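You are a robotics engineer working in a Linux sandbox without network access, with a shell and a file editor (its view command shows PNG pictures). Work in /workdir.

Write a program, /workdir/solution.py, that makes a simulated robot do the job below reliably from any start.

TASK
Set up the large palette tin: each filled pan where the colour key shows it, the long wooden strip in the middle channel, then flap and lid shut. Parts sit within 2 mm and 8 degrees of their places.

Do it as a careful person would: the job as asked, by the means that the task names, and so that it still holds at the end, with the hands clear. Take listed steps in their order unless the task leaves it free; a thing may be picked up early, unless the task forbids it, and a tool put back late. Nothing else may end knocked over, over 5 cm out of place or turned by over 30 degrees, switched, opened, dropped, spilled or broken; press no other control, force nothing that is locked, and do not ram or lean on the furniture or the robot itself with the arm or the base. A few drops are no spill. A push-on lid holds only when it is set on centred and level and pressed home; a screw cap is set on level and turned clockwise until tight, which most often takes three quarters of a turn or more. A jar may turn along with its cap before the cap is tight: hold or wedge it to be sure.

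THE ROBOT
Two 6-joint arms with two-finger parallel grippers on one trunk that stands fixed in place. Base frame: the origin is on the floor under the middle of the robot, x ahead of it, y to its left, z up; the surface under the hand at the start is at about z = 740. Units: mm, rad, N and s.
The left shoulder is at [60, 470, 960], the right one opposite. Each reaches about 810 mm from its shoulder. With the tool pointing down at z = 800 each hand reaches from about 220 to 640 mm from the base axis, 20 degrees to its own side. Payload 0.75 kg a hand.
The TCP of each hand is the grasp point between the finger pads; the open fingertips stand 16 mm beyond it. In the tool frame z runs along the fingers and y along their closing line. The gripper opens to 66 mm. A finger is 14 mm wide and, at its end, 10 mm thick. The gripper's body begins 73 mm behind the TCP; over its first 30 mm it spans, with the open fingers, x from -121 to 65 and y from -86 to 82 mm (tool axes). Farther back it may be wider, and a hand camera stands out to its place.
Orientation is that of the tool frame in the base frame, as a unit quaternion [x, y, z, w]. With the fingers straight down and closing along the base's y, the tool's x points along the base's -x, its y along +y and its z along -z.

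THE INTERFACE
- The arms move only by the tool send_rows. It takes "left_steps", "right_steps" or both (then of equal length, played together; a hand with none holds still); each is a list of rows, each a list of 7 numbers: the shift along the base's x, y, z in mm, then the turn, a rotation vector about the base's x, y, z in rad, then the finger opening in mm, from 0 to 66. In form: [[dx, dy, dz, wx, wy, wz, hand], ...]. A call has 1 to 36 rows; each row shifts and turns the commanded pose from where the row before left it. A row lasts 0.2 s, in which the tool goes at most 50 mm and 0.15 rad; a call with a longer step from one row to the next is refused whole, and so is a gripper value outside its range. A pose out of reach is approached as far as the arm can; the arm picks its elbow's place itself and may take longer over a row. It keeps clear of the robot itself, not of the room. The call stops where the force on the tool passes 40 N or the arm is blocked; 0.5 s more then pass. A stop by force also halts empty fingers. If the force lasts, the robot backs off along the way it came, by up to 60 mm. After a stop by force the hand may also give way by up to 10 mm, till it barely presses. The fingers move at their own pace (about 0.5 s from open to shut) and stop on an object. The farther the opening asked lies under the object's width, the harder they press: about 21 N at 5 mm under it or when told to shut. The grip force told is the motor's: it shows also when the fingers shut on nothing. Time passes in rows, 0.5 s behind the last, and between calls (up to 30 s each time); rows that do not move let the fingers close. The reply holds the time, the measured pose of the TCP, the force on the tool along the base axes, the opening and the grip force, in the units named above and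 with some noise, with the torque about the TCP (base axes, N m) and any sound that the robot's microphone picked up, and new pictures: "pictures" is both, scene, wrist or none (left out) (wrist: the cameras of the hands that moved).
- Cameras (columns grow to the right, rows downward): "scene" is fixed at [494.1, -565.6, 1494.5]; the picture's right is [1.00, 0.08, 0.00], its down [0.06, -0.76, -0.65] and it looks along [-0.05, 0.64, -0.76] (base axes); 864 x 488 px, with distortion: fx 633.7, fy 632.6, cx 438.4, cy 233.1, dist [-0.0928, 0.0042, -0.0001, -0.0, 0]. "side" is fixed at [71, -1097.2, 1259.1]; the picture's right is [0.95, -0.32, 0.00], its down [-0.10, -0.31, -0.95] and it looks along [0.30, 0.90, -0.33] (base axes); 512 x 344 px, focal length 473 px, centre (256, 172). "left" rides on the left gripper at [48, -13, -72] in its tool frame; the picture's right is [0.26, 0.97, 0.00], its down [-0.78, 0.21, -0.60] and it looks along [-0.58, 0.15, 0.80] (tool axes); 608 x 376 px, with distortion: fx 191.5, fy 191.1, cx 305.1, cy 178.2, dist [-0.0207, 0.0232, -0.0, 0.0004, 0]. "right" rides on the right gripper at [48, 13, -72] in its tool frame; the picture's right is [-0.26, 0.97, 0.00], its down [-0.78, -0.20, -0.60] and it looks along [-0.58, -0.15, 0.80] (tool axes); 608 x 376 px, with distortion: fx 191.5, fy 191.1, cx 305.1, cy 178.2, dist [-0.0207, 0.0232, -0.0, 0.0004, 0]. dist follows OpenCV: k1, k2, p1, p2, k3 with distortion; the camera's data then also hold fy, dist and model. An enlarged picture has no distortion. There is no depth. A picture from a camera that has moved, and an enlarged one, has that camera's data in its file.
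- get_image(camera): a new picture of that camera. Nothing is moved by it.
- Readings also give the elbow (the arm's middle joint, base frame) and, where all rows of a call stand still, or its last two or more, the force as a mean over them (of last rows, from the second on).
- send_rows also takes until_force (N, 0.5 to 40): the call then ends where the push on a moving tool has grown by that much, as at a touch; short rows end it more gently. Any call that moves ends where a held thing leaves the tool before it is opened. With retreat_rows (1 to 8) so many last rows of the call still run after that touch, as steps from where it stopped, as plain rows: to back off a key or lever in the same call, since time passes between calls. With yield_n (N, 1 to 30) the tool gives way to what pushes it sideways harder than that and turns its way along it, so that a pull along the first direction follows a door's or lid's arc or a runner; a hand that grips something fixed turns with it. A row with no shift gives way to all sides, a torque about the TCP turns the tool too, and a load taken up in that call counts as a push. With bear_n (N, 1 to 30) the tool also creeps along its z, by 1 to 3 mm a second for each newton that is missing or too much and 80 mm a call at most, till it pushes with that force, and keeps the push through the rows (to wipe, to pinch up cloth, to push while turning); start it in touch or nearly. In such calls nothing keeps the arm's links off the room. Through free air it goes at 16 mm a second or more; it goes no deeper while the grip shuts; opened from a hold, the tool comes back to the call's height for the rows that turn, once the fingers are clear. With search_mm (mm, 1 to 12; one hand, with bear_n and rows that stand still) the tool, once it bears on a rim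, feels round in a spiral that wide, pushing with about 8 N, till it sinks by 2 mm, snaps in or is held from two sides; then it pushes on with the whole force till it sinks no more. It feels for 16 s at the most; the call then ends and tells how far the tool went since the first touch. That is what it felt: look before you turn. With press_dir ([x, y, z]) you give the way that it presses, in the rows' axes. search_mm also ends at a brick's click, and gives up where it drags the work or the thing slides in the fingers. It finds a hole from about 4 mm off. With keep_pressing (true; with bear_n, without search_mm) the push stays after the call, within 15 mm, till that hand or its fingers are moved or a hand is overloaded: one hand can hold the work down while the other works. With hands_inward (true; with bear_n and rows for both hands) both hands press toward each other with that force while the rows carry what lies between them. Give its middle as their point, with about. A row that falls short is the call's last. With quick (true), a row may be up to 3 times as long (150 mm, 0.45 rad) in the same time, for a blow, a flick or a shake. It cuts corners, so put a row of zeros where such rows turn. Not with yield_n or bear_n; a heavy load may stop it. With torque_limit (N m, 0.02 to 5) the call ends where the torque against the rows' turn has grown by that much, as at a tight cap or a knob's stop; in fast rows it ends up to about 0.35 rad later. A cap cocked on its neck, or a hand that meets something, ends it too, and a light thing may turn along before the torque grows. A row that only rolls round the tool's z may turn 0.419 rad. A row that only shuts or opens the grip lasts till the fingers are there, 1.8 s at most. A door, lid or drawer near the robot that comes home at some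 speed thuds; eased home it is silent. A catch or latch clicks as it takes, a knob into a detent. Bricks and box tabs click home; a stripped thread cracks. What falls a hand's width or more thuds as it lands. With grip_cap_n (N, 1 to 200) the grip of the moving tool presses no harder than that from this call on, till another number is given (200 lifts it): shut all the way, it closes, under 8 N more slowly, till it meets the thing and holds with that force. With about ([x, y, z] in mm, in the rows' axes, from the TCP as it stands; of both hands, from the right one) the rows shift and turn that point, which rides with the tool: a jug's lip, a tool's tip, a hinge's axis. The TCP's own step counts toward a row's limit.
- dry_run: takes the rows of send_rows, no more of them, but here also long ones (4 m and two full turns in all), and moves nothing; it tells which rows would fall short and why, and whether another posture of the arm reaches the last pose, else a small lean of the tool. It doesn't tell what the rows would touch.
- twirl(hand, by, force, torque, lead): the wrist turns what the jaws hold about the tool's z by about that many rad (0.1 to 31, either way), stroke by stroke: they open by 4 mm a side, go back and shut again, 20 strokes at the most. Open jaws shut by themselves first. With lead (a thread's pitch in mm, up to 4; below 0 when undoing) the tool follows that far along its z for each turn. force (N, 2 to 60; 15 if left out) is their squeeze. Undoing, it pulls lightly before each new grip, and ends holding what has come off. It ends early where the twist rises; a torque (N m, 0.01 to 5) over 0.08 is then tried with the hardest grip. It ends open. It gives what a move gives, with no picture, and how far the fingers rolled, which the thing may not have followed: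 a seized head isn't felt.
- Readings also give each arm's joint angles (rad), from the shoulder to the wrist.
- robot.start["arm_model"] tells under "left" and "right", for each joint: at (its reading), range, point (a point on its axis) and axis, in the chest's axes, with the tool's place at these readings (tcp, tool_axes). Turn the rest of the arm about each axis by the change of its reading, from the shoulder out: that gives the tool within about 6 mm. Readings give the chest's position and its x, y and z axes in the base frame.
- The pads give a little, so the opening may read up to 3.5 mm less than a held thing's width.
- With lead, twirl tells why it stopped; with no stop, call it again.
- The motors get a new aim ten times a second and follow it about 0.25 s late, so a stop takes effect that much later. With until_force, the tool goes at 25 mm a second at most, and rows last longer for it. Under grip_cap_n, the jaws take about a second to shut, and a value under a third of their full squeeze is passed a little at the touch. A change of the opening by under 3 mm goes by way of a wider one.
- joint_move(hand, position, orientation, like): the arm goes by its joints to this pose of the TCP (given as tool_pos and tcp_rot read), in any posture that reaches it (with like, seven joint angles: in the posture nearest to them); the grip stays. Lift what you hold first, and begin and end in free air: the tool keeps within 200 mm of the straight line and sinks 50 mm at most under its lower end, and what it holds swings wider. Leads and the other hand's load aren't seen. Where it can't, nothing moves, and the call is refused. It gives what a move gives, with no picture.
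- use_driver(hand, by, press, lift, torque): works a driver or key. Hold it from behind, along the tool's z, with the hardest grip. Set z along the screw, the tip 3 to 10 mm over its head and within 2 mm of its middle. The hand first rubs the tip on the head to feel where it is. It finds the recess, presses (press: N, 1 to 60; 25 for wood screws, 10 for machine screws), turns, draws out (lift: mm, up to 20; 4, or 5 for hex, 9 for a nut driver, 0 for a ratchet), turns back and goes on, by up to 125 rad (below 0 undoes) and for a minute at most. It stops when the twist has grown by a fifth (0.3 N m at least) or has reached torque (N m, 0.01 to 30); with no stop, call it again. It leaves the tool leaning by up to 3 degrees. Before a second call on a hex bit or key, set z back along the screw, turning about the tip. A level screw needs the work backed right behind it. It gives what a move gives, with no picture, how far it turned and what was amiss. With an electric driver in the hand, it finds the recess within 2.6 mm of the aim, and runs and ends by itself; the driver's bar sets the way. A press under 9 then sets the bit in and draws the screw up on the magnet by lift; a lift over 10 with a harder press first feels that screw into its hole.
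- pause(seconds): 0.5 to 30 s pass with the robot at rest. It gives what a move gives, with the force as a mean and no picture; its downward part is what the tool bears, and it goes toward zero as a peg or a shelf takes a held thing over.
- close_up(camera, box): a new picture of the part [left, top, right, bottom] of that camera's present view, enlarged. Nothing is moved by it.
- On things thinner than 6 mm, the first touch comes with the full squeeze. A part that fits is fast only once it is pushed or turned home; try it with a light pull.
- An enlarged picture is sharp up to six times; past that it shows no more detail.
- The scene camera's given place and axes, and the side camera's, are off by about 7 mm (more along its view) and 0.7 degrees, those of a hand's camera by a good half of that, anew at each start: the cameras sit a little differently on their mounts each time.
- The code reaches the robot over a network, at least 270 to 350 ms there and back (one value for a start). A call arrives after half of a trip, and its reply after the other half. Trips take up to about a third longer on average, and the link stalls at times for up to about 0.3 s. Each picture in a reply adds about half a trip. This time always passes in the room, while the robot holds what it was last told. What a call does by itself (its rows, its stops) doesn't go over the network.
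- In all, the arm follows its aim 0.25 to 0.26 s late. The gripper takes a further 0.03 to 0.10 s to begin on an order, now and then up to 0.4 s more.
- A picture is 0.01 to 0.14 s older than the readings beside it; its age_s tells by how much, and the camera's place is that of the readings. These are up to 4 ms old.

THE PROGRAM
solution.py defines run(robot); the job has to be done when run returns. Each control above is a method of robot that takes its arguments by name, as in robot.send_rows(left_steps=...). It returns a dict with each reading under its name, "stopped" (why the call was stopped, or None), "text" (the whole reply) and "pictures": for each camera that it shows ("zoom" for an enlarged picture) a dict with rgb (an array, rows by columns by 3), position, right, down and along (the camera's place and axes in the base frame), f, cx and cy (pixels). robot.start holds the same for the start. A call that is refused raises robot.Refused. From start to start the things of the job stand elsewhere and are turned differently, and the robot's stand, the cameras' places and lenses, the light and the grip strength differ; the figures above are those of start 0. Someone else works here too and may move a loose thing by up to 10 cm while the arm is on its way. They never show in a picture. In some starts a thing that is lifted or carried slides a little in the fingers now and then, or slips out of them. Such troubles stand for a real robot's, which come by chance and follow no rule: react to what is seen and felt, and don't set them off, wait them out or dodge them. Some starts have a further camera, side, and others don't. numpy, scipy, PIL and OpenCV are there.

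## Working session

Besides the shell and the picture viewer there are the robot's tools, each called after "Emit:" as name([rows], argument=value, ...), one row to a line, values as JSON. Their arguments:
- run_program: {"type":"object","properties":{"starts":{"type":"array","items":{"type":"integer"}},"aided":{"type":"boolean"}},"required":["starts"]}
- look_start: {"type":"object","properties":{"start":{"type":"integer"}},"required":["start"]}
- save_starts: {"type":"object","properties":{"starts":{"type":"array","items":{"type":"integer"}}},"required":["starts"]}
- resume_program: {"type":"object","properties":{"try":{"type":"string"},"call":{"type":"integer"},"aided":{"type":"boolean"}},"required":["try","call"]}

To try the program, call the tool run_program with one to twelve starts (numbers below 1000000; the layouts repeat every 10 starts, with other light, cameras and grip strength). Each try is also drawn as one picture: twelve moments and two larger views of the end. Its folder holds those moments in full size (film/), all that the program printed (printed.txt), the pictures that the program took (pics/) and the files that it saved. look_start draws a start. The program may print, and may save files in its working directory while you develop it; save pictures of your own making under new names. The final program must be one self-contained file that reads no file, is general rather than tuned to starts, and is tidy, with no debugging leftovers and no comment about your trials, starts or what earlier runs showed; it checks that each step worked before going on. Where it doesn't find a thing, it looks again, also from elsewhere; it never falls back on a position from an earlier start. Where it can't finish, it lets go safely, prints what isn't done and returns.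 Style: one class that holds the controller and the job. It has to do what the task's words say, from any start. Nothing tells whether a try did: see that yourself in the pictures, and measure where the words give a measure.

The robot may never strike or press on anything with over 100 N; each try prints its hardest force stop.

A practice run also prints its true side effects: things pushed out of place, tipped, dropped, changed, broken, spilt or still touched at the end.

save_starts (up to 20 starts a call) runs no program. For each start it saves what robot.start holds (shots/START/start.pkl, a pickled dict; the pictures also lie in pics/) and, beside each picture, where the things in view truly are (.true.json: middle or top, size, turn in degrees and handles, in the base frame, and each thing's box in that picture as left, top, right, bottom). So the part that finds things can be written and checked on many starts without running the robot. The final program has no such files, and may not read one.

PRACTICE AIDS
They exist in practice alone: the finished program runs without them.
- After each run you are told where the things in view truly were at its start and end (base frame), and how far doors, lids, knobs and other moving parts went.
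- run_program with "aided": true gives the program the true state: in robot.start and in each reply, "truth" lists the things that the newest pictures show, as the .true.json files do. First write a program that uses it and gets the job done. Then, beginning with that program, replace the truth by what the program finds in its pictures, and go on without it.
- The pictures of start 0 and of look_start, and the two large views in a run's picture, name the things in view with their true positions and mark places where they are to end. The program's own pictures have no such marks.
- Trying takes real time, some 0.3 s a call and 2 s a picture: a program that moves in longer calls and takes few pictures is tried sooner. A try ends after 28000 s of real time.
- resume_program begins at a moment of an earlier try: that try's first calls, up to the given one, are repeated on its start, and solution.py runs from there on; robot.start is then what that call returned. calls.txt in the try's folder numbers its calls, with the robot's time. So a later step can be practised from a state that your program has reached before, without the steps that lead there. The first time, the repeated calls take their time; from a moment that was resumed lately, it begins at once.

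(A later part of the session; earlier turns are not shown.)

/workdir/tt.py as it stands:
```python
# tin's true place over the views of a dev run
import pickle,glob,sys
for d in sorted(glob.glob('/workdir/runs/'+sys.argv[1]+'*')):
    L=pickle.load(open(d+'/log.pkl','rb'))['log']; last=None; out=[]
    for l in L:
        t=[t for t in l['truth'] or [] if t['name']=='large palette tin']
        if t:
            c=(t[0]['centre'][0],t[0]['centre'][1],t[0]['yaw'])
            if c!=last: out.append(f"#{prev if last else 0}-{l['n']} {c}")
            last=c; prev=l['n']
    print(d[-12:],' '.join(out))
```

```bash
cd /workdir; for k in 21 24; do echo == $k; sed -n '/MOVE strip/,$p' runs/025_start$k/dev.txt | cut -c1-210; done
```

```text
== 21
[1321s #546] MOVE strip [489.4  66.5 740. ] left w 15.0 lean -20 gap 27.0 c 2.6 seat
[1330s #548]   refit [3.1 0.4 0.1] (0.72, 144)
[1352s #556]   hold [ 0.1 -3.1  3.6] [-1.4  3.5 -0.4]
[1362s #561]   release [-0.8  0.8 13.1] [1.2 0.2 0.2]
[1376s #567]   locate strip False False [(0.0, 0)]
[1376s #567]   find_tin left
[1393s #573]   locate strip False False [(0.0, 0)]
[1393s #573]   find_tin left
[1445s #592] SURVEY 0 [] foot 614.0 dt []
[1455s #596]   locate strip False False [(0.0, 0)]
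[1466s #600]   locate strip False False [(0.03, 2)]
[1477s #604]   locate strip True SEATED [(0.63, 165)]
[1496s #612]   locate 7 True SEATED [(0.92, 301)]
[1505s #616]   locate 6 True SEATED [(0.74, 244)]
[1518s #620]   locate strip False False [(0.0, 0)]
[1518s #620]   find_tin right
[1534s #626]   locate strip False False [(0.01, 1)]
[1534s #626]   find_tin right
[1588s #645] SURVEY 0 [] foot 614.0 dt []
[1603s #650]   locate strip False False [(0.0, 0)]
[1615s #654]   locate strip False False [(0.1, 9)]
[1627s #658]   locate strip True SEATED [(0.67, 174)]
[1627s #658] ALL_SIT True
[1627s #659]    shot [(None, [440.0, -44.0, 748.0], -93.0)]
[1648s #665] LEAF left c 0.1 {'side': 1, 'radius': 70, 'flip': 1, 'roll': 1, 'axis': [0.0, -0.69, -0.72], 'cost': 0.0, 'name': ('flap', True, 1, 70)} [3.1 1.3 0.3] 56.1
[1653s #667]    shot [(None, [441.0, -46.0, 748.0], -91.0)]
[1666s #671]   NEW STAND [442.3 -46.4  -1.2] [ 0.7 -2.5]
[1666s #671]   see_leaf flap 85 (0.94, 275)
[1666s #672]    shot [(None, [441.0, -46.0, 748.0], -91.0)]
[1680s #676] LEAF right c 0.0 {'side': -1, 'radius': 70, 'flip': -1, 'roll': 1, 'axis': [0.0, 0.55, -0.84], 'cost': 0.0, 'name': ('flap', np.False_, -1, 70)} [ 2.4 -1.   1.8] 56.0
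[1686s #678]    shot [(None, [441.0, -42.0, 748.0], -91.0)]
[1698s #682]   see_leaf flap 180 (0.97, 279)
[1698s #683]    shot [(None, [441.0, -42.0, 748.0], -91.0)]
[1712s #688] LEAF right c 0.6 {'side': -1, 'radius': 80, 'heading': 3.14, 'first': 0.3, 'last': 1.15, 'lean': 0, 'cost': 0.4, 'name': ('lid', True, -1, 80)} [-1.3  0.4 -2.8] 1.7
[1717s #690]    shot [(None, [442.0, -44.0, 748.0], -92.0)]
[1728s #694]   see_leaf lid 92 (1.0, 122)
[1728s #695]    shot [(None, [442.0, -44.0, 748.0], -92.0)]
[1741s #699] LEAF left c 0.0 {'side': 1, 'radius': 70, 'flip': 1, 'roll': 1, 'axis': [0.0, -0.55, -0.84], 'cost': 0.0, 'name': ('lid', np.False_, 1, 70)} [ 0.9  0.4 -0.7] 56.2
[1746s #701]    shot [(None, [442.0, -45.0, 748.0], -92.0), (4.0, [442.0, -45.0, 767.0], None)]
  ~ call 702 ['heard: click']
[1764s #709]   see_leaf lid 180 (0.24, 48)
[1764s #710]    shot [(None, [442.0, -45.0, 748.0], -92.0)]
[1764s #710]   press ('right', 12, 0) 4.0
[1780s #715]   tip [-25.3   0.3  25.3] [-9.5, -11.4, 7.8]
The tin is filled and shut.
[1792s #721]    shot [(None, [442.0, -44.0, 748.0], -92.0)]
[1792s #721] DONE
== 24
[1311s #547] MOVE strip [515.1  69.8 740. ] left w 15.0 lean -20 gap 27.0 c 2.2 seat
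[1320s #549]   refit [-4.  -0.2  0.3] (0.89, 163)
[1343s #558]   hold [ 0.1 -2.8  0.3] [-0.7  1.5  0.1]
[1357s #565]   release [-0.3 -0.3 10.3] [-0.1  0.1 -0. ]
[1371s #571]   locate strip True SEATED [(0.61, 192)]
[1397s #580]   locate 6 True SEATED [(0.65, 213)]
[1409s #584]   locate strip True SEATED [(0.62, 199)]
[1409s #584] ALL_SIT True
[1409s #585]    shot [(None, [420.0, -51.0, 748.0], -92.0)]
[1429s #591] LEAF left c 0.1 {'side': 1, 'radius': 70, 'flip': 1, 'roll': 1, 'axis': [0.0, -0.69, -0.72], 'cost': 0.0, 'name': ('flap', True, 1, 70)} [ 0.2 -0.2  0.4] 55.9
[1435s #593]    shot [(None, [421.0, -54.0, 748.0], -91.0)]
[1449s #598]   NEW STAND [425.7 -48.1   0.1] [ 0.8 -2.9]
[1449s #598]   see_leaf flap 84 (0.94, 269)
[1449s #599]    shot [(None, [421.0, -54.0, 748.0], -91.0)]
[1457s #602] LEAF left c 0.0 {'side': 1, 'radius': 70, 'flip': -1, 'roll': 1, 'axis': [0.0, -0.55, -0.84], 'cost': 0.0, 'name': ('flap', np.False_, 1, 70)} [ 0.3  0.7 -1.4] 56.2
[1463s #604]    shot [(None, [421.0, -60.0, 748.0], -91.0)]
[1473s #608]   NEW STAND [425.9 -53.8  -0.4] [ 0.6 -6.3]
[1473s #608]   see_leaf flap 180 (0.95, 279)
[1473s #609]    shot [(None, [421.0, -60.0, 748.0], -91.0)]
[1498s #617] LEAF right c 0.4 {'side': -1, 'radius': 80, 'heading': 3.14, 'first': 0.3, 'last': 1.15, 'lean': 0, 'cost': 0.4, 'name': ('lid', True, -1, 80)} [-1.   0.6 -0.4] 1.1
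[1503s #619]    shot [(None, [421.0, -61.0, 748.0], -91.0)]
[1514s #623]   see_leaf lid 92 (0.99, 118)
[1514s #624]    shot [(None, [421.0, -61.0, 748.0], -91.0)]
[1527s #628] LEAF left c 0.0 {'side': 1, 'radius': 70, 'flip': 1, 'roll': 1, 'axis': [0.0, -0.55, -0.84], 'cost': 0.0, 'name': ('lid', np.False_, 1, 70)} [ 0.5  0.9 -2.3] 56.2
[1532s #630]    shot [(None, [421.0, -61.0, 748.0], -91.0)]
  ~ call 631 ['heard: click']
[1550s #638]   see_leaf lid 180 (0.51, 48)
[1550s #639]    shot [(None, [421.0, -61.0, 748.0], -91.0)]
[1550s #639]   press ('right', 0, 0) 4.0
[1568s #645]   tip [-24.9  -0.6  24.7] [-1.0, -2.2, 11.3]
The tin is filled and shut.
[1579s #651]    shot [(None, [421.0, -61.0, 748.0], -91.0)]
[1579s #651] DONE
```

```bash
cd /workdir && grep -v "SEATED\|  hold\|release" runs/025_start28/dev.txt | cut -c1-170; python3 tt.py 025
```

```text
[4s #2]   find_tin left
[7s #4]   NEW STAND [419.6 -40.4 -88.1] 0
[32s #15]   find_tin right
[71s #31]   find_tin right
[119s #50] SURVEY 13 [9, 2, 6, 4, 0, 8, 12, 3, 10, 5, 1, 7, 11] foot 634.0 dt [7, 12, 3, 4, 7, 5, 9, 5, 6, 7, 7, 5, 5]
[119s #50] MOVE 2 [ 584.6 -168.7  740. ] right w 19.0 lean 14 gap 31.0 c 0.6 seat
[173s #74] MOVE 6 [322.9 125.8 740. ] left w 19.0 lean 7 gap 31.0 c 1.8 seat
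[183s #77]   refit [0.8 0.7 0.2] (0.77, 126)
[228s #101] MOVE 4 [ 309.  -132.9  740. ] right w 19.0 lean -7 gap 31.0 c 0.2 seat
[285s #123] MOVE 8 [ 296.4 -248.4  740. ] right w 19.0 lean -7 gap 31.0 c 0.4 seat
[341s #147] MOVE 3 [ 364.5 -225.7  740. ] right w 19.0 lean -14 gap 31.0 c 1.4 seat
[346s #149]   refit [-0.9 -3.4  0.2] (1.0, 146)
[399s #172] MOVE 10 [ 256.8 -188.6  740. ] right w 19.0 lean 7 gap 31.0 c 0.2 seat
[405s #174]   pick failed 31.2
[414s #178]   locate 10 True [ 254.8 -191.1  740. ] [(0.95, 311)]
[414s #178] MOVE 5 [ 250.  -127.8  740. ] right w 30.0 lean -7 gap 42.0 c 2.0 seat
[467s #200] MOVE 10 [ 254.8 -191.1  740. ] right w 19.0 lean -7 gap 31.0 c 0.2 seat
[517s #222] MOVE 0 [289.6 -37.  740. ] right w 19.0 lean -20 gap 31.0 c 3.1 seat
[524s #224]   refit None (1.0, 328)
[524s #224]   pick failed 30.8
[533s #228]   locate 0 False False [(0.0, 0)]
[533s #228]   find_tin right
[584s #247] SURVEY 6 [0, 9, 12, 1, 7, 11] foot 634.0 dt [9, 7, 8, 7, 6, 4]
[584s #247] MOVE 0 [ 272.1 -107.5  740. ] right w 19.0 lean 20 gap 31.0 c 3.1 seat
[640s #270]   NEW STAND [431.5 -38.4 -86.8] [5.3 1.3]
[644s #272]   locate 0 True [ 0.4 -4.7  3.2] [-20.2  -0.4   1.3] [(0.98, 320)]
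[644s #272] DRAG 0 [490.1 -10.3 745.5] ('right', 6, 0.4) c 0.6 [11.9  1.4  0. ]
[644s #272]   press ('right', 6, 0.4) 4.0
[663s #278]   tip [-32.9  78.8  16.6] [-10.6, -9.8, 5.0]
[672s #283]   locate 0 True [-0.3 -2.6  2.4] [-17.5  -0.2  -0.1] [(0.97, 318)]
[672s #283] DRAG 0 [493.2  -8.9 744.7] ('right', 5, 0.4) c 0.8 [9.5 0.1 0. ]
[672s #283]   press ('right', 5, 0.4) 4.0
[694s #290]   tip [-31.2  78.2  16.5] [-10.3, -10.6, 4.4]
[703s #295] MOVE 11 [ 444.4 -208.6  740. ] right w 30.0 lean 0 gap 42.0 c 1.7 seat
[749s #317] MOVE 7 [373.  119.9 740. ] left w 19.0 lean 0 gap 31.0 c 2.6 [294.   8.]
[814s #335]   locate 7 True [292.6  10.2 740. ] [(0.88, 288)]
[814s #335] MOVE 7 [292.6  10.2 740. ] right w 30.0 lean 14 gap 42.0 c 2.2 seat
[867s #358] MOVE 12 [597.5 -71.  740. ] right w 19.0 lean 43 gap 31.0 c 10.9 [278.  -8.]
[880s #360]   pick failed 30.9
[888s #364]   locate 12 True [600.2 -70.2 740. ] [(0.99, 325)]
[888s #364] MOVE 12 [600.2 -70.2 740. ] right w 19.0 lean 43 gap 31.0 c 13.0 [278.  -8.]
[938s #381]   locate 12 True [280.6 -10.3 740. ] [(1.0, 328)]
[938s #381] MOVE 12 [280.6 -10.3 740. ] right w 19.0 lean 0 gap 31.0 c 1.1 seat
[961s #389]   tin not seen (0.6, 219)
[972s #395]   tin not seen (0.62, 212)
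[989s #403] DRAG 1 [ 534.8 -154.6  740. ] ('right', 4, 0.12) c 0.1 [  0. -30.   0.]
[989s #403]   press ('right', 4, 0.12) 4.0
[1012s #409]   tip [147.8 101.1  10.7] [10.8, 8.0, -1.8]
[1022s #414]   locate 1 True [ 547.  -179.1  740. ] [(0.84, 274)]
[1022s #414] MOVE 1 [ 547.  -179.1  740. ] right w 19.0 lean -14 gap 31.0 c 2.3 seat
[1087s #441] DRAG 9 [582.4  10.8 740. ] ('left', 3, 0.7) c 5.5 [-31.8  31.8   0. ]
[1087s #441]   press ('left', 3, 0.7) 4.0
[1111s #447]   tip [-67.2 127.6  15.1] [6.4, -6.9, -2.4]
[1121s #452]   locate 9 True [557.8  39.8 740. ] [(1.0, 328)]
[1121s #452] MOVE 9 [557.8  39.8 740. ] left w 19.0 lean 26 gap 31.0 c 4.0 seat
[1146s #461]   pick failed 31.1
[1153s #465]   locate 9 True [558.2  39.8 740. ] [(1.0, 328)]
[1153s #465] MOVE 9 [558.2  39.8 740. ] left w 19.0 lean 26 gap 31.0 c 5.0 seat
[1169s #470]   pick failed 31.1
[1176s #474]   locate 9 True [558.1  39.5 740. ] [(1.0, 328)]
[1176s #474] MOVE 9 [558.1  39.5 740. ] left w 19.0 lean 26 gap 31.0 c 6.0 seat
[1191s #479]   pick failed 31.1
[1197s #483]   locate 9 True [558.1  40.  740. ] [(1.0, 328)]
[1197s #483] MOVE 9 [558.1  40.  740. ] left w 19.0 lean 26 gap 31.0 c 7.0 seat
[1215s #489]   pick failed 30.4
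[1222s #493]   locate 9 True [558.   39.8 740. ] [(1.0, 328)]
[1222s #493] MOVE 9 [558.   39.8 740. ] left w 19.0 lean 26 gap 31.0 c 8.0 seat
[1238s #498]   pick failed 30.6
[1244s #502]   locate 9 True [558.2  39.2 740. ] [(1.0, 328)]
[1244s #502] MOVE 9 [558.2  39.2 740. ] left w 19.0 lean 26 gap 31.0 c 9.0 seat
[1267s #510]   pick failed 30.6
[1274s #514]   locate 9 True [558.3  39.4 740. ] [(1.0, 328)]
[1274s #514] MOVE 9 [558.3  39.4 740. ] left w 19.0 lean 26 gap 31.0 c 10.0 seat
[1299s #523]   pick failed 30.6
[1305s #527]   locate 9 True [558.3  38.9 740. ] [(1.0, 328)]
[1305s #527] MOVE 9 [558.3  38.9 740. ] left w 19.0 lean 26 gap 31.0 c 11.0 seat
[1323s #533]   pick failed 30.6
[1329s #537]   locate 9 True [558.3  39.1 740. ] [(1.0, 328)]
[1329s #537] MOVE 9 [558.3  39.1 740. ] left w 19.0 lean 26 gap 31.0 c 12.0 seat
[1344s #542]   pick failed 30.6
[1350s #546]   locate 9 True [558.4  39.1 740. ] [(1.0, 328)]
[1350s #546] MOVE 9 [558.4  39.1 740. ] left w 19.0 lean 26 gap 31.0 c 13.0 seat
[1370s #553]   pick failed 30.6
[1377s #557]   locate 9 True [558.5  39.7 740. ] [(1.0, 328)]
[1377s #557] MOVE 9 [558.5  39.7 740. ] left w 19.0 lean 26 gap 31.0 c 14.0 seat
[1395s #563]   pick failed 30.3
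[1401s #567]   locate 9 True [558.2  39.6 740. ] [(1.0, 328)]
[1401s #567] MOVE 9 [558.2  39.6 740. ] left w 19.0 lean 26 gap 31.0 c 15.0 seat
[1417s #572]   pick failed 30.3
[1423s #576]   locate 9 True [558.5  39.9 740. ] [(0.82, 268)]
[1423s #576] MOVE 9 [558.5  39.9 740. ] left w 19.0 lean 26 gap 31.0 c 16.0 seat
[1444s #583]   pick failed 30.3
[1451s #587]   locate 9 True [557.8  39.  740. ] [(1.0, 328)]
[1471s #594] LEAF left c 0.0 {'side': -1, 'radius': 70, 'flip': 1, 'roll': 1, 'axis': [0.0, 0.69, -0.72], 'cost': 0.0, 'name': ('flap', True, -1, 70)} [-1.7 -2.6  1.4] 55
[1476s #596]    shot [(None, [435.0, -35.0, 748.0], -179.0), (93.3, [434.0, 17.0, 805.0], None)]
[1489s #600]   NEW STAND [437.4 -35.7 -89. ] [2.3 0.5]
[1489s #600]   see_leaf flap 88 (1.0, 186)
[1489s #601]    shot [(None, [435.0, -35.0, 748.0], -179.0), (93.3, [434.0, 17.0, 805.0], None)]
[1489s #601]   find_tin left
[1549s #625] SURVEY 2 [13, 9] foot 634.0 dt [5, 8]
[1549s #625] MOVE 13 [365.2  55.7 740. ] left w 19.0 lean 20 gap 31.0 c 2.5 [310.   8.]
[1606s #641]   locate 13 True [309.    7.2 740. ] [(1.0, 328)]
[1617s #644] LEAF left c 0.0 {'side': -1, 'radius': 70, 'flip': 1, 'roll': 1, 'axis': [0.0, 0.55, -0.84], 'cost': 0.0, 'name': ('flap', np.False_, -1, 70)} [-1.2 -1.4 -0.
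[1623s #646]    shot [(None, [436.0, -35.0, 748.0], -179.0), (180.0, [434.0, 62.0, 757.0], None)]
[1634s #650]   see_leaf flap 0 (1.0, 185)
[1634s #651]    shot [(None, [436.0, -35.0, 748.0], -179.0)]
[1634s #651] MOVE 13 [309.    7.2 740. ] right w 19.0 lean 0 gap 31.0 c 1.7 seat
[1690s #674]   find_tin right
[1777s #709] SURVEY 1 [9] foot 634.0 dt [7]
[1792s #714]   locate strip False False [(0.0, 0)]
[1803s #718]   locate strip True [536.4  72.2 740. ] [(0.71, 128)]
[1829s #726] LEAF left c 0.3 {'side': -1, 'radius': 82, 'flip': 1, 'roll': 1, 'axis': [0.0, 0.69, -0.72], 'cost': 0.3, 'name': ('flap', True, -1, 82)} [-2.2 -1.2  0.1] 55
[1834s #728]    shot [(None, [438.0, -36.0, 748.0], 179.0)]
[1846s #732]   NEW STAND [440.2 -36.3 -91. ] [ 3.6 -1.6]
[1846s #732]   see_leaf flap 84 (1.0, 192)
[1846s #733]    shot [(None, [438.0, -36.0, 748.0], 179.0)]
[1846s #733]   find_tin left
[1904s #757] SURVEY 1 [9] foot 634.0 dt [7]
[1913s #760] LEAF left c 0.3 {'side': -1, 'radius': 82, 'flip': 1, 'roll': 1, 'axis': [0.0, 0.55, -0.84], 'cost': 0.3, 'name': ('flap', np.False_, -1, 82)} [-2.  -2.1 -0.
[1918s #762]    shot [(None, [439.0, -36.0, 748.0], 179.0)]
[1929s #766]   see_leaf flap 0 (1.0, 188)
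[1929s #767]    shot [(None, [439.0, -36.0, 748.0], 179.0)]
[1929s #767]   find_tin left
[2018s #802] SURVEY 1 [9] foot 634.0 dt [8]
[2028s #806]   locate strip False False [(0.0, 0)]
[2038s #810]   locate strip True [554.8  64.5 740. ] [(0.56, 124)]
[2060s #817] LEAF left c 0.3 {'side': -1, 'radius': 56, 'flip': 1, 'roll': 1, 'axis': [0.0, 0.69, -0.72], 'cost': 0.35, 'name': ('flap', True, -1, 56)} [-1.8 -5.3  0.5] 5
[2065s #819]    shot [(None, [442.0, -37.0, 748.0], 177.0)]
[2078s #823]   NEW STAND [444.2 -36.4 -93.4] [ 4.2 -1. ]
[2078s #823]   see_leaf flap 84 (1.0, 190)
[2078s #824]    shot [(None, [442.0, -37.0, 748.0], 177.0)]
[2078s #824]   find_tin left
[2135s #848] SURVEY 1 [9] foot 634.0 dt [8]
[2145s #851] LEAF left c 0.3 {'side': -1, 'radius': 56, 'flip': 1, 'roll': 1, 'axis': [0.0, 0.55, -0.84], 'cost': 0.35, 'name': ('flap', np.False_, -1, 56)} [-0.9 -3.   0
[2150s #853]    shot [(None, [443.0, -37.0, 748.0], 177.0)]
[2162s #857]   see_leaf flap 0 (1.0, 189)
[2162s #858]    shot [(None, [443.0, -37.0, 748.0], 177.0)]
[2162s #858]   find_tin left
[2245s #893] SURVEY 1 [9] foot 634.0 dt [7]
[2255s #897]   locate strip False False [(0.0, 0)]
[2265s #901]   locate strip True [549.8  67.  740. ] [(0.6, 98)]
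Stopped: some parts could not be found or seated
Not done: pan 10 of the key is not in its place; the strip is not in its channel; the flap is not shut; the lid is not shut
[2276s #906]    shot [(None, [443.0, -37.0, 748.0], 177.0)]
[2276s #906] DONE
/025_start20 #0-4 (434.0, -51.0, -89.0) #383-393 (435.0, -55.0, -86.0) #477-484 (435.0, -54.0, -87.0) #518-523 (434.0, -54.0, -87.0) #623-633 (435.0, -51.0, -88.0) #637-644 (435.0, -56.0, -88.0) #648-658 (433.0, -58.0, -90.0) #662-669 (433.0, -59.0, -90.0) #677-684 (433.0, -60.0, -90.0)
/025_start21 #0-4 (441.0, -44.0, -92.0) #344-356 (440.0, -43.0, -93.0) #437-444 (440.0, -44.0, -93.0) #662-671 (441.0, -46.0, -91.0) #675-682 (441.0, -42.0, -91.0) #685-694 (442.0, -44.0, -92.0) #698-705 (442.0, -45.0, -92.0)
/025_start23 #0-4 (450.0, -108.0, -89.0) #382-387 (447.0, -94.0, -98.0) #415-422 (447.0, -95.0, -97.0) #568-576 (450.0, -93.0, -98.0) #614-624 (450.0, -96.0, -95.0) #628-635 (451.0, -92.0, -95.0) #638-651 (431.0, -90.0, -99.0) #657-664 (431.0, -89.0, -99.0)
/025_start24 #0-4 (420.0, -55.0, -90.0) #387-397 (420.0, -52.0, -92.0) #461-468 (420.0, -51.0, -92.0) #588-598 (421.0, -54.0, -91.0) #601-608 (421.0, -60.0, -91.0) #612-623 (421.0, -61.0, -91.0)
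/025_start25 #0-4 (439.0, -4.0, -95.0) #69-74 (438.0, -4.0, -95.0) #167-172 (439.0, -3.0, -95.0) #299-304 (439.0, -4.0, -95.0) #394-405 (439.0, -6.0, -94.0) #462-469 (439.0, -6.0, -93.0) #547-558 (440.0, -3.0, -95.0) #561-568 (441.0, 2.0, -95.0) #571-580 (440.0, 1.0, -96.0)
/025_start28 #0-4 (427.0, -39.0, -177.0) #67-72 (425.0, -39.0, -177.0) #265-270 (430.0, -37.0, -177.0) #272-281 (432.0, -36.0, -177.0) #283-293 (433.0, -35.0, -177.0) #589-600 (435.0, -35.0, -179.0) #643-650 (436.0, -35.0, -179.0) #721-732 (438.0, -36.0, 179.0) #759-766 (439.0, -36.0, 179.0) #813-823 (442.0, -37.0, 177.0) #850-857 (443.0, -37.0, 177.0)
```

```bash
cd /workdir; ls; wc -l src/*; cat build.sh; cat e.py; ls runs | tail -20
```

```text
__pycache__
an1.py
an2.py
an3.py
an4.py
base.py
build.sh
data
dev1.py
e.py
exp
fit0.py
kin.py
mont.py
my
off.py
ov.py
pics
runs
sc.py
shots
solution.py
src
src_v1
src_v2
src_v3
src_v4
start0
t1.py
t10.py
t11.py
t12.py
t13.py
t14.py
t15.py
t16.py
t17.py
t18.py
t19.py
t2.py
t20.py
t21.py
t22.py
t23.py
t24.py
t25.py
t26.py
t27.py
t28.py
t29.py
t3.py
t30.py
t31.py
t32.py
t33.py
t34.py
t35.py
t36.py
t37.py
t38.py
t39.py
t4.py
t40.py
t41.py
t42.py
t43.py
t44.py
t45.py
t5.py
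t6.py
t7.py
t8.py
t9.py
tt.py
   156 src/p1_geom.py
   175 src/p2_edges.py
   458 src/p3_models.py
   273 src/p4_motion.py
   352 src/p5_seeing.py
   142 src/p6_plan.py
   165 src/p7_handling.py
   184 src/p8_leaves.py
   147 src/p9_job.py
  2052 total
#!/bin/bash
# ./build.sh            -> final solution.py ;  ./build.sh exp/x.py -> dev build with that experiment
cd /workdir
if [ -z "$1" ]; then cat src/p[1-9]_*.py > solution.py; else cat src/p[1-9]_*.py exp/dev.py "$@" > solution.py; fi
python3 -m py_compile solution.py && wc -l solution.py
import re,sys
def sub(f,a,b):
    p='/workdir/src/'+[x for x in __import__('os').listdir('/workdir/src') if x.startswith(f)][0]; s=open(p).read()
    assert s.count(a)==1,(f,s.count(a),a[:60]); open(p,'w').write(s.replace(a,b))
def subdef(f,name,b):
    """replace a whole def (module level or method) by text b"""
    p='/workdir/src/'+[x for x in __import__('os').listdir('/workdir/src') if x.startswith(f)][0]; s=open(p).read()
    m=re.search(r'^( *)def '+name+r'\(.*?(?=^\s*\n(?:\1| {0,4}(?<! ))?(?=\S)|\Z)',s,re.S|re.M) if False else None
    L=s.split('\n'); i=[k for k,l in enumerate(L) if re.match(r'^( {4})?def '+name+r'\(',l)]; assert len(i)==1,(name,i); i=i[0]
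    ind=len(L[i])-len(L[i].lstrip()); j=i+1
    while j<len(L) and (not L[j].strip() or len(L[j])-len(L[j].lstrip())>ind): j+=1
    while not L[j-1].strip(): j-=1
    new=b.strip('\n').split('\n') if b.strip() else []
    if not new:
        while j<len(L) and not L[j].strip(): j+=1
    open(p,'w').write('\n'.join(L[:i]+new+L[j:]))
015_start2
015_start8
016_start0
017_start0
018_start0
019_start0
020_start0
021_start0
022_start0
023_start10
023_start11
023_start12
024_start14
024_start18
025_start20
025_start21
025_start23
025_start24
025_start25
025_start28
```

```bash
cd /workdir; cat src/p1_geom* src/p2_edges*
```

```text
from collections import Counter
from functools import cache
from itertools import chain, islice, product
from types import SimpleNamespace

import cv2
import numpy as np
from scipy.optimize import linear_sum_assignment
from scipy.spatial.transform import Rotation

HANDS = ("left", "right")
UP = np.array([0.0, 0.0, 1.0])

# Arm: elbow seen from the shoulder at zero angles, forearm, wrist to TCP (mm).
UPPER_ARM, FOREARM, HAND = (59.55, 300.0), 300.0, 199.8
JOINT_MIN = np.array([-3.0, -1.75, 0.55, -2.9, 0.25, -2.95])
JOINT_MAX = np.array([3.0, 1.15, 2.9, 2.9, 2.1, 2.95])
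# The joints' sag under gravity, half their dead bands, and the run-up that frees them from sticking (rad).
JOINT_SAG = np.array([0, -24, -9, 0, -1, 0]) * 1e-3
JOINT_BAND = np.array([5.5, 15.5, 5, 2.5, 2, 4]) * 1e-3
RUN_UP = np.array([12, 22, 18, 20, 24, 20]) * 1e-3
# Doubt in an arm's joint zeros (rad) and in its camera's place (mm) and turn (rad) before calibration.
ARM_DOUBT = np.array([0.04, 0.008, 0.012, 0.05, 0.05, 0.05, 5, 5, 8, 0.008, 0.008, 0.008])
OPEN = 66.0

# The room: table height, the corner (x, z) of the robot's deck, and the standing colour key, which leans back.
TABLE, DECK = 740.0, (186.0, 850.0)
NEAREST_CARD, CARD_LEAN = 600.0, 0.55
# The TCP's heights for hovering over a part and for crossing the table.
HOVER, CROSSING = TABLE + 46, TABLE + 72
# The usual and the least height of the gripper's body over the table.
BODY_HEIGHT, LOW_BODY = 42.0, 20.0
# How far down a part's sides the pads reach when it is to go into the tin, and when it is just moved.
SHALLOW, DEEP = 5.3, 7.5
# How far past a part's top the fingertips are sent, so that the arm's give presses on it with a few newtons.
PRESS = 4.0
# The height that the fingers keep in reserve as they let a part go in the tin, lest they drag it along.
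SPARE = 2.4


def rot(vector):
    """Rotation matrix of a rotation vector."""
    return cv2.Rodrigues(np.asarray(vector, float))[0]


def rotvec(matrix):
    """Rotation vector of a rotation matrix."""
    m = matrix[:3, :3]
    v = 0.5 * np.array([m[2, 1] - m[1, 2], m[0, 2] - m[2, 0], m[1, 0] - m[0, 1]])
    sine, cosine = np.linalg.norm(v), 0.5 * (np.trace(m) - 1)
    if cosine < -0.99:
        return cv2.Rodrigues(np.ascontiguousarray(m))[0].ravel()
    return v if sine < 1e-9 else v * np.arctan2(sine, cosine) / sine


def ry(a):
    c, s = np.cos(a), np.sin(a)
    return np.array([[c, 0, s], [0, 1, 0], [-s, 0, c]])


def rz(a):
    c, s = np.cos(a), np.sin(a)
    return np.array([[c, -s, 0], [s, c, 0], [0, 0, 1]])


def pose(rotation=np.eye(3), position=(0, 0, 0)):
    t = np.eye(4)
    t[:3, :3], t[:3, 3] = rotation, position
    return t


def flat_pose(x, y, z, yaw):
    return pose(rz(yaw), (x, y, z))


def yaw_of(t):
    return np.arctan2(t[1, 0] - t[0, 1], t[0, 0] + t[1, 1])


def inverse(t):
    return pose(t[:3, :3].T, -t[:3, :3].T @ t[:3, 3])


def apply(t, points):
    return np.asarray(points, float) @ t[:3, :3].T + t[:3, 3]


def shifted(t, shift):
    return pose(t[:3, :3], t[:3, 3] + shift)


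def nudged(t, step):
    """The pose shifted by step[:3] and turned about its own origin by step[3:]."""
    return pose(rot(step[3:]) @ t[:3, :3], t[:3, 3] + step[:3])


def difference(a, b):
    """The step that nudges pose b to pose a."""
    return np.r_[a[:3, 3] - b[:3, 3], rotvec(a[:3, :3] @ b[:3, :3].T)]


def unit(v):
    return np.asarray(v, float) / np.linalg.norm(v)


def wrap(angle, period=2 * np.pi):
    return (angle + period / 2) % period - period / 2


def arm_frames(shoulder, q):
    """The TCP's pose, and a point on each joint's axis and its direction."""
    waist = rz(q[0])
    upper = waist @ ry(q[1])
    elbow = shoulder + upper @ (UPPER_ARM[0], 0, UPPER_ARM[1])
    fore = upper @ ry(q[2])
    wrist = elbow + fore[:, 2] * FOREARM
    rolled = fore @ rz(q[3])
    tool = rolled @ ry(q[4]) @ rz(q[5])
    points = np.array([shoulder, shoulder, elbow, wrist, wrist, wrist])
    axes = np.array([UP, waist[:, 1], waist[:, 1], fore[:, 2], rolled[:, 1], tool[:, 2]])
    return pose(tool, wrist + tool[:, 2] * HAND), points, axes


def forward(shoulder, q):
    return arm_frames(shoulder, q)[0]


def joints_for(shoulder, t):
    """Joint angles (elbow up, wrist unflipped) for a TCP pose; the arm is stretched if it is too far."""
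    w = t[:3, 3] - t[:3, 2] * HAND - shoulder
    upper, bend = np.hypot(*UPPER_ARM), np.arctan2(*UPPER_ARM)
    span = np.linalg.norm(w)
    elbow = np.arccos(np.clip((span ** 2 - upper ** 2 - FOREARM ** 2) / (2 * upper * FOREARM), -1, 1))
    q0 = np.arctan2(w[1], w[0])
    q1 = (np.arctan2(np.hypot(w[0], w[1]), w[2]) - bend
          - np.arctan2(FOREARM * np.sin(elbow), upper + FOREARM * np.cos(elbow)))
    m = (rz(q0) @ ry(q1 + elbow + bend)).T @ t[:3, :3]
    return np.array([q0, q1, elbow + bend, np.arctan2(m[1, 2], m[0, 2]),
                     np.arccos(np.clip(m[2, 2], -1, 1)), np.arctan2(m[2, 1], -m[2, 0])])


def in_range(q):
    return bool(np.all(q >= JOINT_MIN) and np.all(q <= JOINT_MAX))


def awkwardness(q):
    """How near an arm is to being stretched, or its wrist to its limits."""
    return 3 * max(0, 1.0 - q[2]) + max(0, abs(q[5]) - 2.5) + max(0, 0.6 - q[4])


def tool_axes(heading, lean):
    """Tool pointing down with its camera facing the heading, the fingertips leaning that way too."""
    return rz(heading) @ ry(np.pi - lean)


PARKED = {"left": pose(tool_axes(0, 0), (310, 350, 990)), "right": pose(tool_axes(0, 0), (310, -350, 990))}


def make_view(picture, camera):
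    """An enlarged (distortion-free) picture from a camera at this pose, prepared for measuring."""
    rgb = np.asarray(picture["rgb"], np.float32)
    soft = cv2.GaussianBlur(rgb, (0, 0), 0.7)
    return SimpleNamespace(rgb=rgb, pale=soft.min(axis=2), warm=np.maximum(soft[..., 0] - soft[..., 2] + 25, 0),
                           lit=np.minimum(soft.max(axis=2), 120), free=np.ones(rgb.shape[:2], np.uint8),
                           camera=camera, f=picture["f"], centre=np.array([picture["cx"], picture["cy"]]) - 0.5)


def in_camera(view, points):
    return (points - view.camera[:3, 3]) @ view.camera[:3, :3]


def project(view, points):
    """The pixels at which points show; far outside the picture for those that aren't in front of the camera."""
    p = in_camera(view, points)
    return np.where(p[..., 2:] > 20, view.f * p[..., :2] / np.maximum(p[..., 2:], 20) + view.centre, -1e4)


def sample(image, pixels, nearest=False):
    """Values of an image at pixels (rows x columns x 2); zero outside it."""
    return cv2.remap(image, pixels.astype(np.float32), None, cv2.INTER_NEAREST if nearest else cv2.INTER_LINEAR)


def in_sight(view, points):
    """Which points show in the part of the picture that may be measured."""
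    pixels = project(view, points)
    if not pixels.size:
        return np.zeros(0, bool)
    return sample(view.free, pixels.reshape(-1, *pixels.shape[-2:]), nearest=True).reshape(pixels.shape[:-1]) > 0


def outline(half_x, half_y, radius, z, step, x=0.0):
    """Edges round a level rounded rectangle that is brighter inside.

    An edge is four vectors: a point, its tangent, the way to the brighter side and the side it shows from.
    """
    rows = []
    for side in range(4):
        a, b = (half_x, half_y) if side % 2 == 0 else (half_y, half_x)
        count = max(1, round(2 * (b - radius) / step))
        part = [(a, s * (b - radius), 0.0) for s in (np.arange(count) * 2 + 1) / count - 1]
        count = round(radius * np.pi / 2 / step)
        part += [(a - radius + radius * np.cos(t), b - radius + radius * np.sin(t), t)
                 for t in (np.arange(count) + 0.5) * np.pi / 2 / max(count, 1)]
        for u, v, t in part:
            outward = rz(side * np.pi / 2 + t)
            rows.append([rz(side * np.pi / 2) @ (u, v, z) + (x, 0, 0), outward[:, 1], -outward[:, 0], UP])
    return np.array(rows)


def segment(start, end, bright, step, face=UP):
    """Edges along a straight line."""
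    start, end = np.asarray(start, float), np.asarray(end, float)
    count = max(1, round(np.linalg.norm(end - start) / step))
    rows = np.empty((count, 4, 3))
    rows[:, 0] = start + np.outer((np.arange(count) + 0.5) / count, end - start)
    rows[:, 1], rows[:, 2], rows[:, 3] = unit(end - start), bright, face
    return rows


def flipped(edges):
    """The same edges, brighter on the other side."""
    return edges * np.array([1, 1, -1, 1])[:, None]


def faced(edges, sign):
    """The same edges, showing only from their brighter (1) or darker (-1) side."""
    return np.concatenate([edges[:, :3], sign * edges[:, 2:3]], axis=1)


def showing(edges, eye, boxes=()):
    """The edges that face the eye and aren't behind a box."""
    edges = edges[np.sum((eye - edges[:, 0]) * edges[:, 3], axis=1) > 0]
    return edges[~hidden(edges[:, 0], eye, boxes)]


def placed(t, edges):
    out = edges @ t[:3, :3].T
    out[:, 0] += t[:3, 3]
    return out


def hidden(points, eye, boxes):
    """Which points lie behind one of the boxes (pose, low corner, high corner), seen from the eye."""
    out = np.zeros(len(points), bool)
    for t, low, high in boxes:
        back = inverse(t)
        start = apply(back, eye)
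        ray = apply(back, points) - start
        ray[np.abs(ray) < 1e-9] = 1e-9
        a, b = (low - start) / ray, (high - start) / ray
        enter, leave = np.minimum(a, b).max(axis=1), np.maximum(a, b).min(axis=1)
        out |= (enter < leave) & (enter < 0.999) & (leave > 0)
    return out


def edge_slopes(view, edges, reach, channel):
    """Which edges are in view, their pixels and normals, and the picture's slope at each pixel across them."""
    points = edges[:, 0]
    pixels = project(view, points)
    along = project(view, points + 0.1 * edges[:, 1]) - pixels
    along /= np.linalg.norm(along, axis=1, keepdims=True) + 1e-9
    normal = along[:, ::-1] * (1, -1)
    normal *= np.sign(np.sum(normal * (project(view, points + 0.1 * edges[:, 2]) - pixels), axis=1, keepdims=True))
    line = pixels[:, None] + normal[:, None] * np.arange(-reach - 2, reach + 3)[:, None]
    values = sum(sample(getattr(view, channel), line + k * along[:, None]) for k in (-2, 0, 2)) / 3
    slopes = (values[:, 2:] - values[:, :-2]) / (values[:, 2:] + values[:, :-2] + 40)
    return sample(view.free, line, nearest=True).all(axis=1), pixels, normal, slopes


def match_edges(view, edges, reach, channel):
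    """The picture's edge nearest to each model edge: pixel, normal and slope (zero where there is none)."""
    usable, pixels, normal, slopes = edge_slopes(view, edges, reach, channel)
    middle, offsets = slopes[:, 1:-1], np.arange(-reach, reach + 1)
    crests = (middle >= slopes[:, :-2]) & (middle > slopes[:, 2:]) & (middle > 0.012)
    merit = np.where(crests, np.sqrt(np.abs(middle)), 0) * np.exp(-0.5 * (offsets / (0.8 * reach)) ** 2)
    best, row = merit.argmax(axis=1), np.arange(len(edges))
    before, peak, after = slopes[row, best], slopes[row, best + 1], slopes[row, best + 2]
    shift = offsets[best] + 0.5 * (before - after) / np.minimum(before - 2 * peak + after, -1e-6)
    found = usable & (merit[row, best] > 0)
    return usable, pixels + normal * np.where(found, shift, 0)[:, None], normal, np.where(found, peak, 0)


def fit_pose(views, edges_from, guess, spread, reaches, channel="pale"):
    """Refine an object's pose on its edges in these views.

    edges_from(eye) gives the edges that show from an eye in the object's frame. spread is the doubt in the
    guess (mm and rad, object's axes); reaches are the search widths of the passes (mm). The fit tells the
    count and the share of the edges that were met, and a score that also weighs how clear they are.
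    """
    t, prior = guess, np.diag(1 / np.asarray(spread, float) ** 2)
    for reach_mm in reaches:
        seen, terms = 0, []
        for view in views:
            edges = edges_from(apply(inverse(t), view.camera[:3, 3]))
            edges = edges[in_sight(view, apply(t, edges[:, 0]))]
            if len(edges) > 2:
                depth = np.median(in_camera(view, apply(t, edges[:, 0]))[:, 2])
                reach = int(np.clip(round(reach_mm * view.f / depth), 2, 40))
                usable, pixels, normal, slope = match_edges(view, placed(t, edges), reach, channel)
                seen, keep = seen + usable.sum(), slope > 0
                terms.append((view, edges[keep, 0], pixels[keep], normal[keep], slope[keep], reach))
        for _ in range(4):
            offset = np.r_[(t[:3, 3] - guess[:3, 3]) @ guess[:3, :3], rotvec(guess[:3, :3].T @ t[:3, :3])]
            information, pull, count, score = prior.copy(), -prior @ offset, 0, 0.0
            for view, points, pixels, normal, slope, reach in terms:
                p = in_camera(view, apply(t, points))
                miss = np.sum((pixels - view.centre - view.f * p[:, :2] / p[:, 2:]) * normal, axis=1)
                across = np.c_[normal, -np.sum(normal * p[:, :2], axis=1) / p[:, 2]] * view.f / p[:, 2:]
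                across = across @ view.camera[:3, :3].T @ t[:3, :3]
                jacobian = np.c_[across, np.cross(points, across)]
                w = np.minimum(slope / 0.08, 1) / (1 + (miss / (0.3 * reach)) ** 2) ** 2 / max(0.3 * reach, 1) ** 2
                information += jacobian.T @ (jacobian * w[:, None])
                pull += jacobian.T @ (w * miss)
                met = np.abs(miss) < np.maximum(max(1.2, 0.25 * reach), 0.35 * view.f / p[:, 2])
                count, score = count + met.sum(), score + np.sqrt(slope[met]).sum()
            step = np.linalg.solve(information, pull)
            t = t @ pose(rot(step[3:]), step[:3])
    return SimpleNamespace(pose=t, count=count, share=count / max(seen, 1), score=score,
                           information=information - prior)


def best_fit(fits):
    return max(fits, key=lambda fit: fit.score)


def fit_noise(fit, view, wobble):
    """The covariance of a fitted pose in its own axes, with the camera's pose wobbling by so much."""
    t = inverse(view.camera) @ fit.pose
    turn = t[:3, :3].T
    lever = np.block([[turn, turn @ np.cross(np.eye(3), t[:3, 3]).T], [np.zeros((3, 3)), turn]]) * wobble
    return np.linalg.inv(fit.information / 4 + np.diag([1e-3] * 3 + [10] * 3)) + lever @ lever.T
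```

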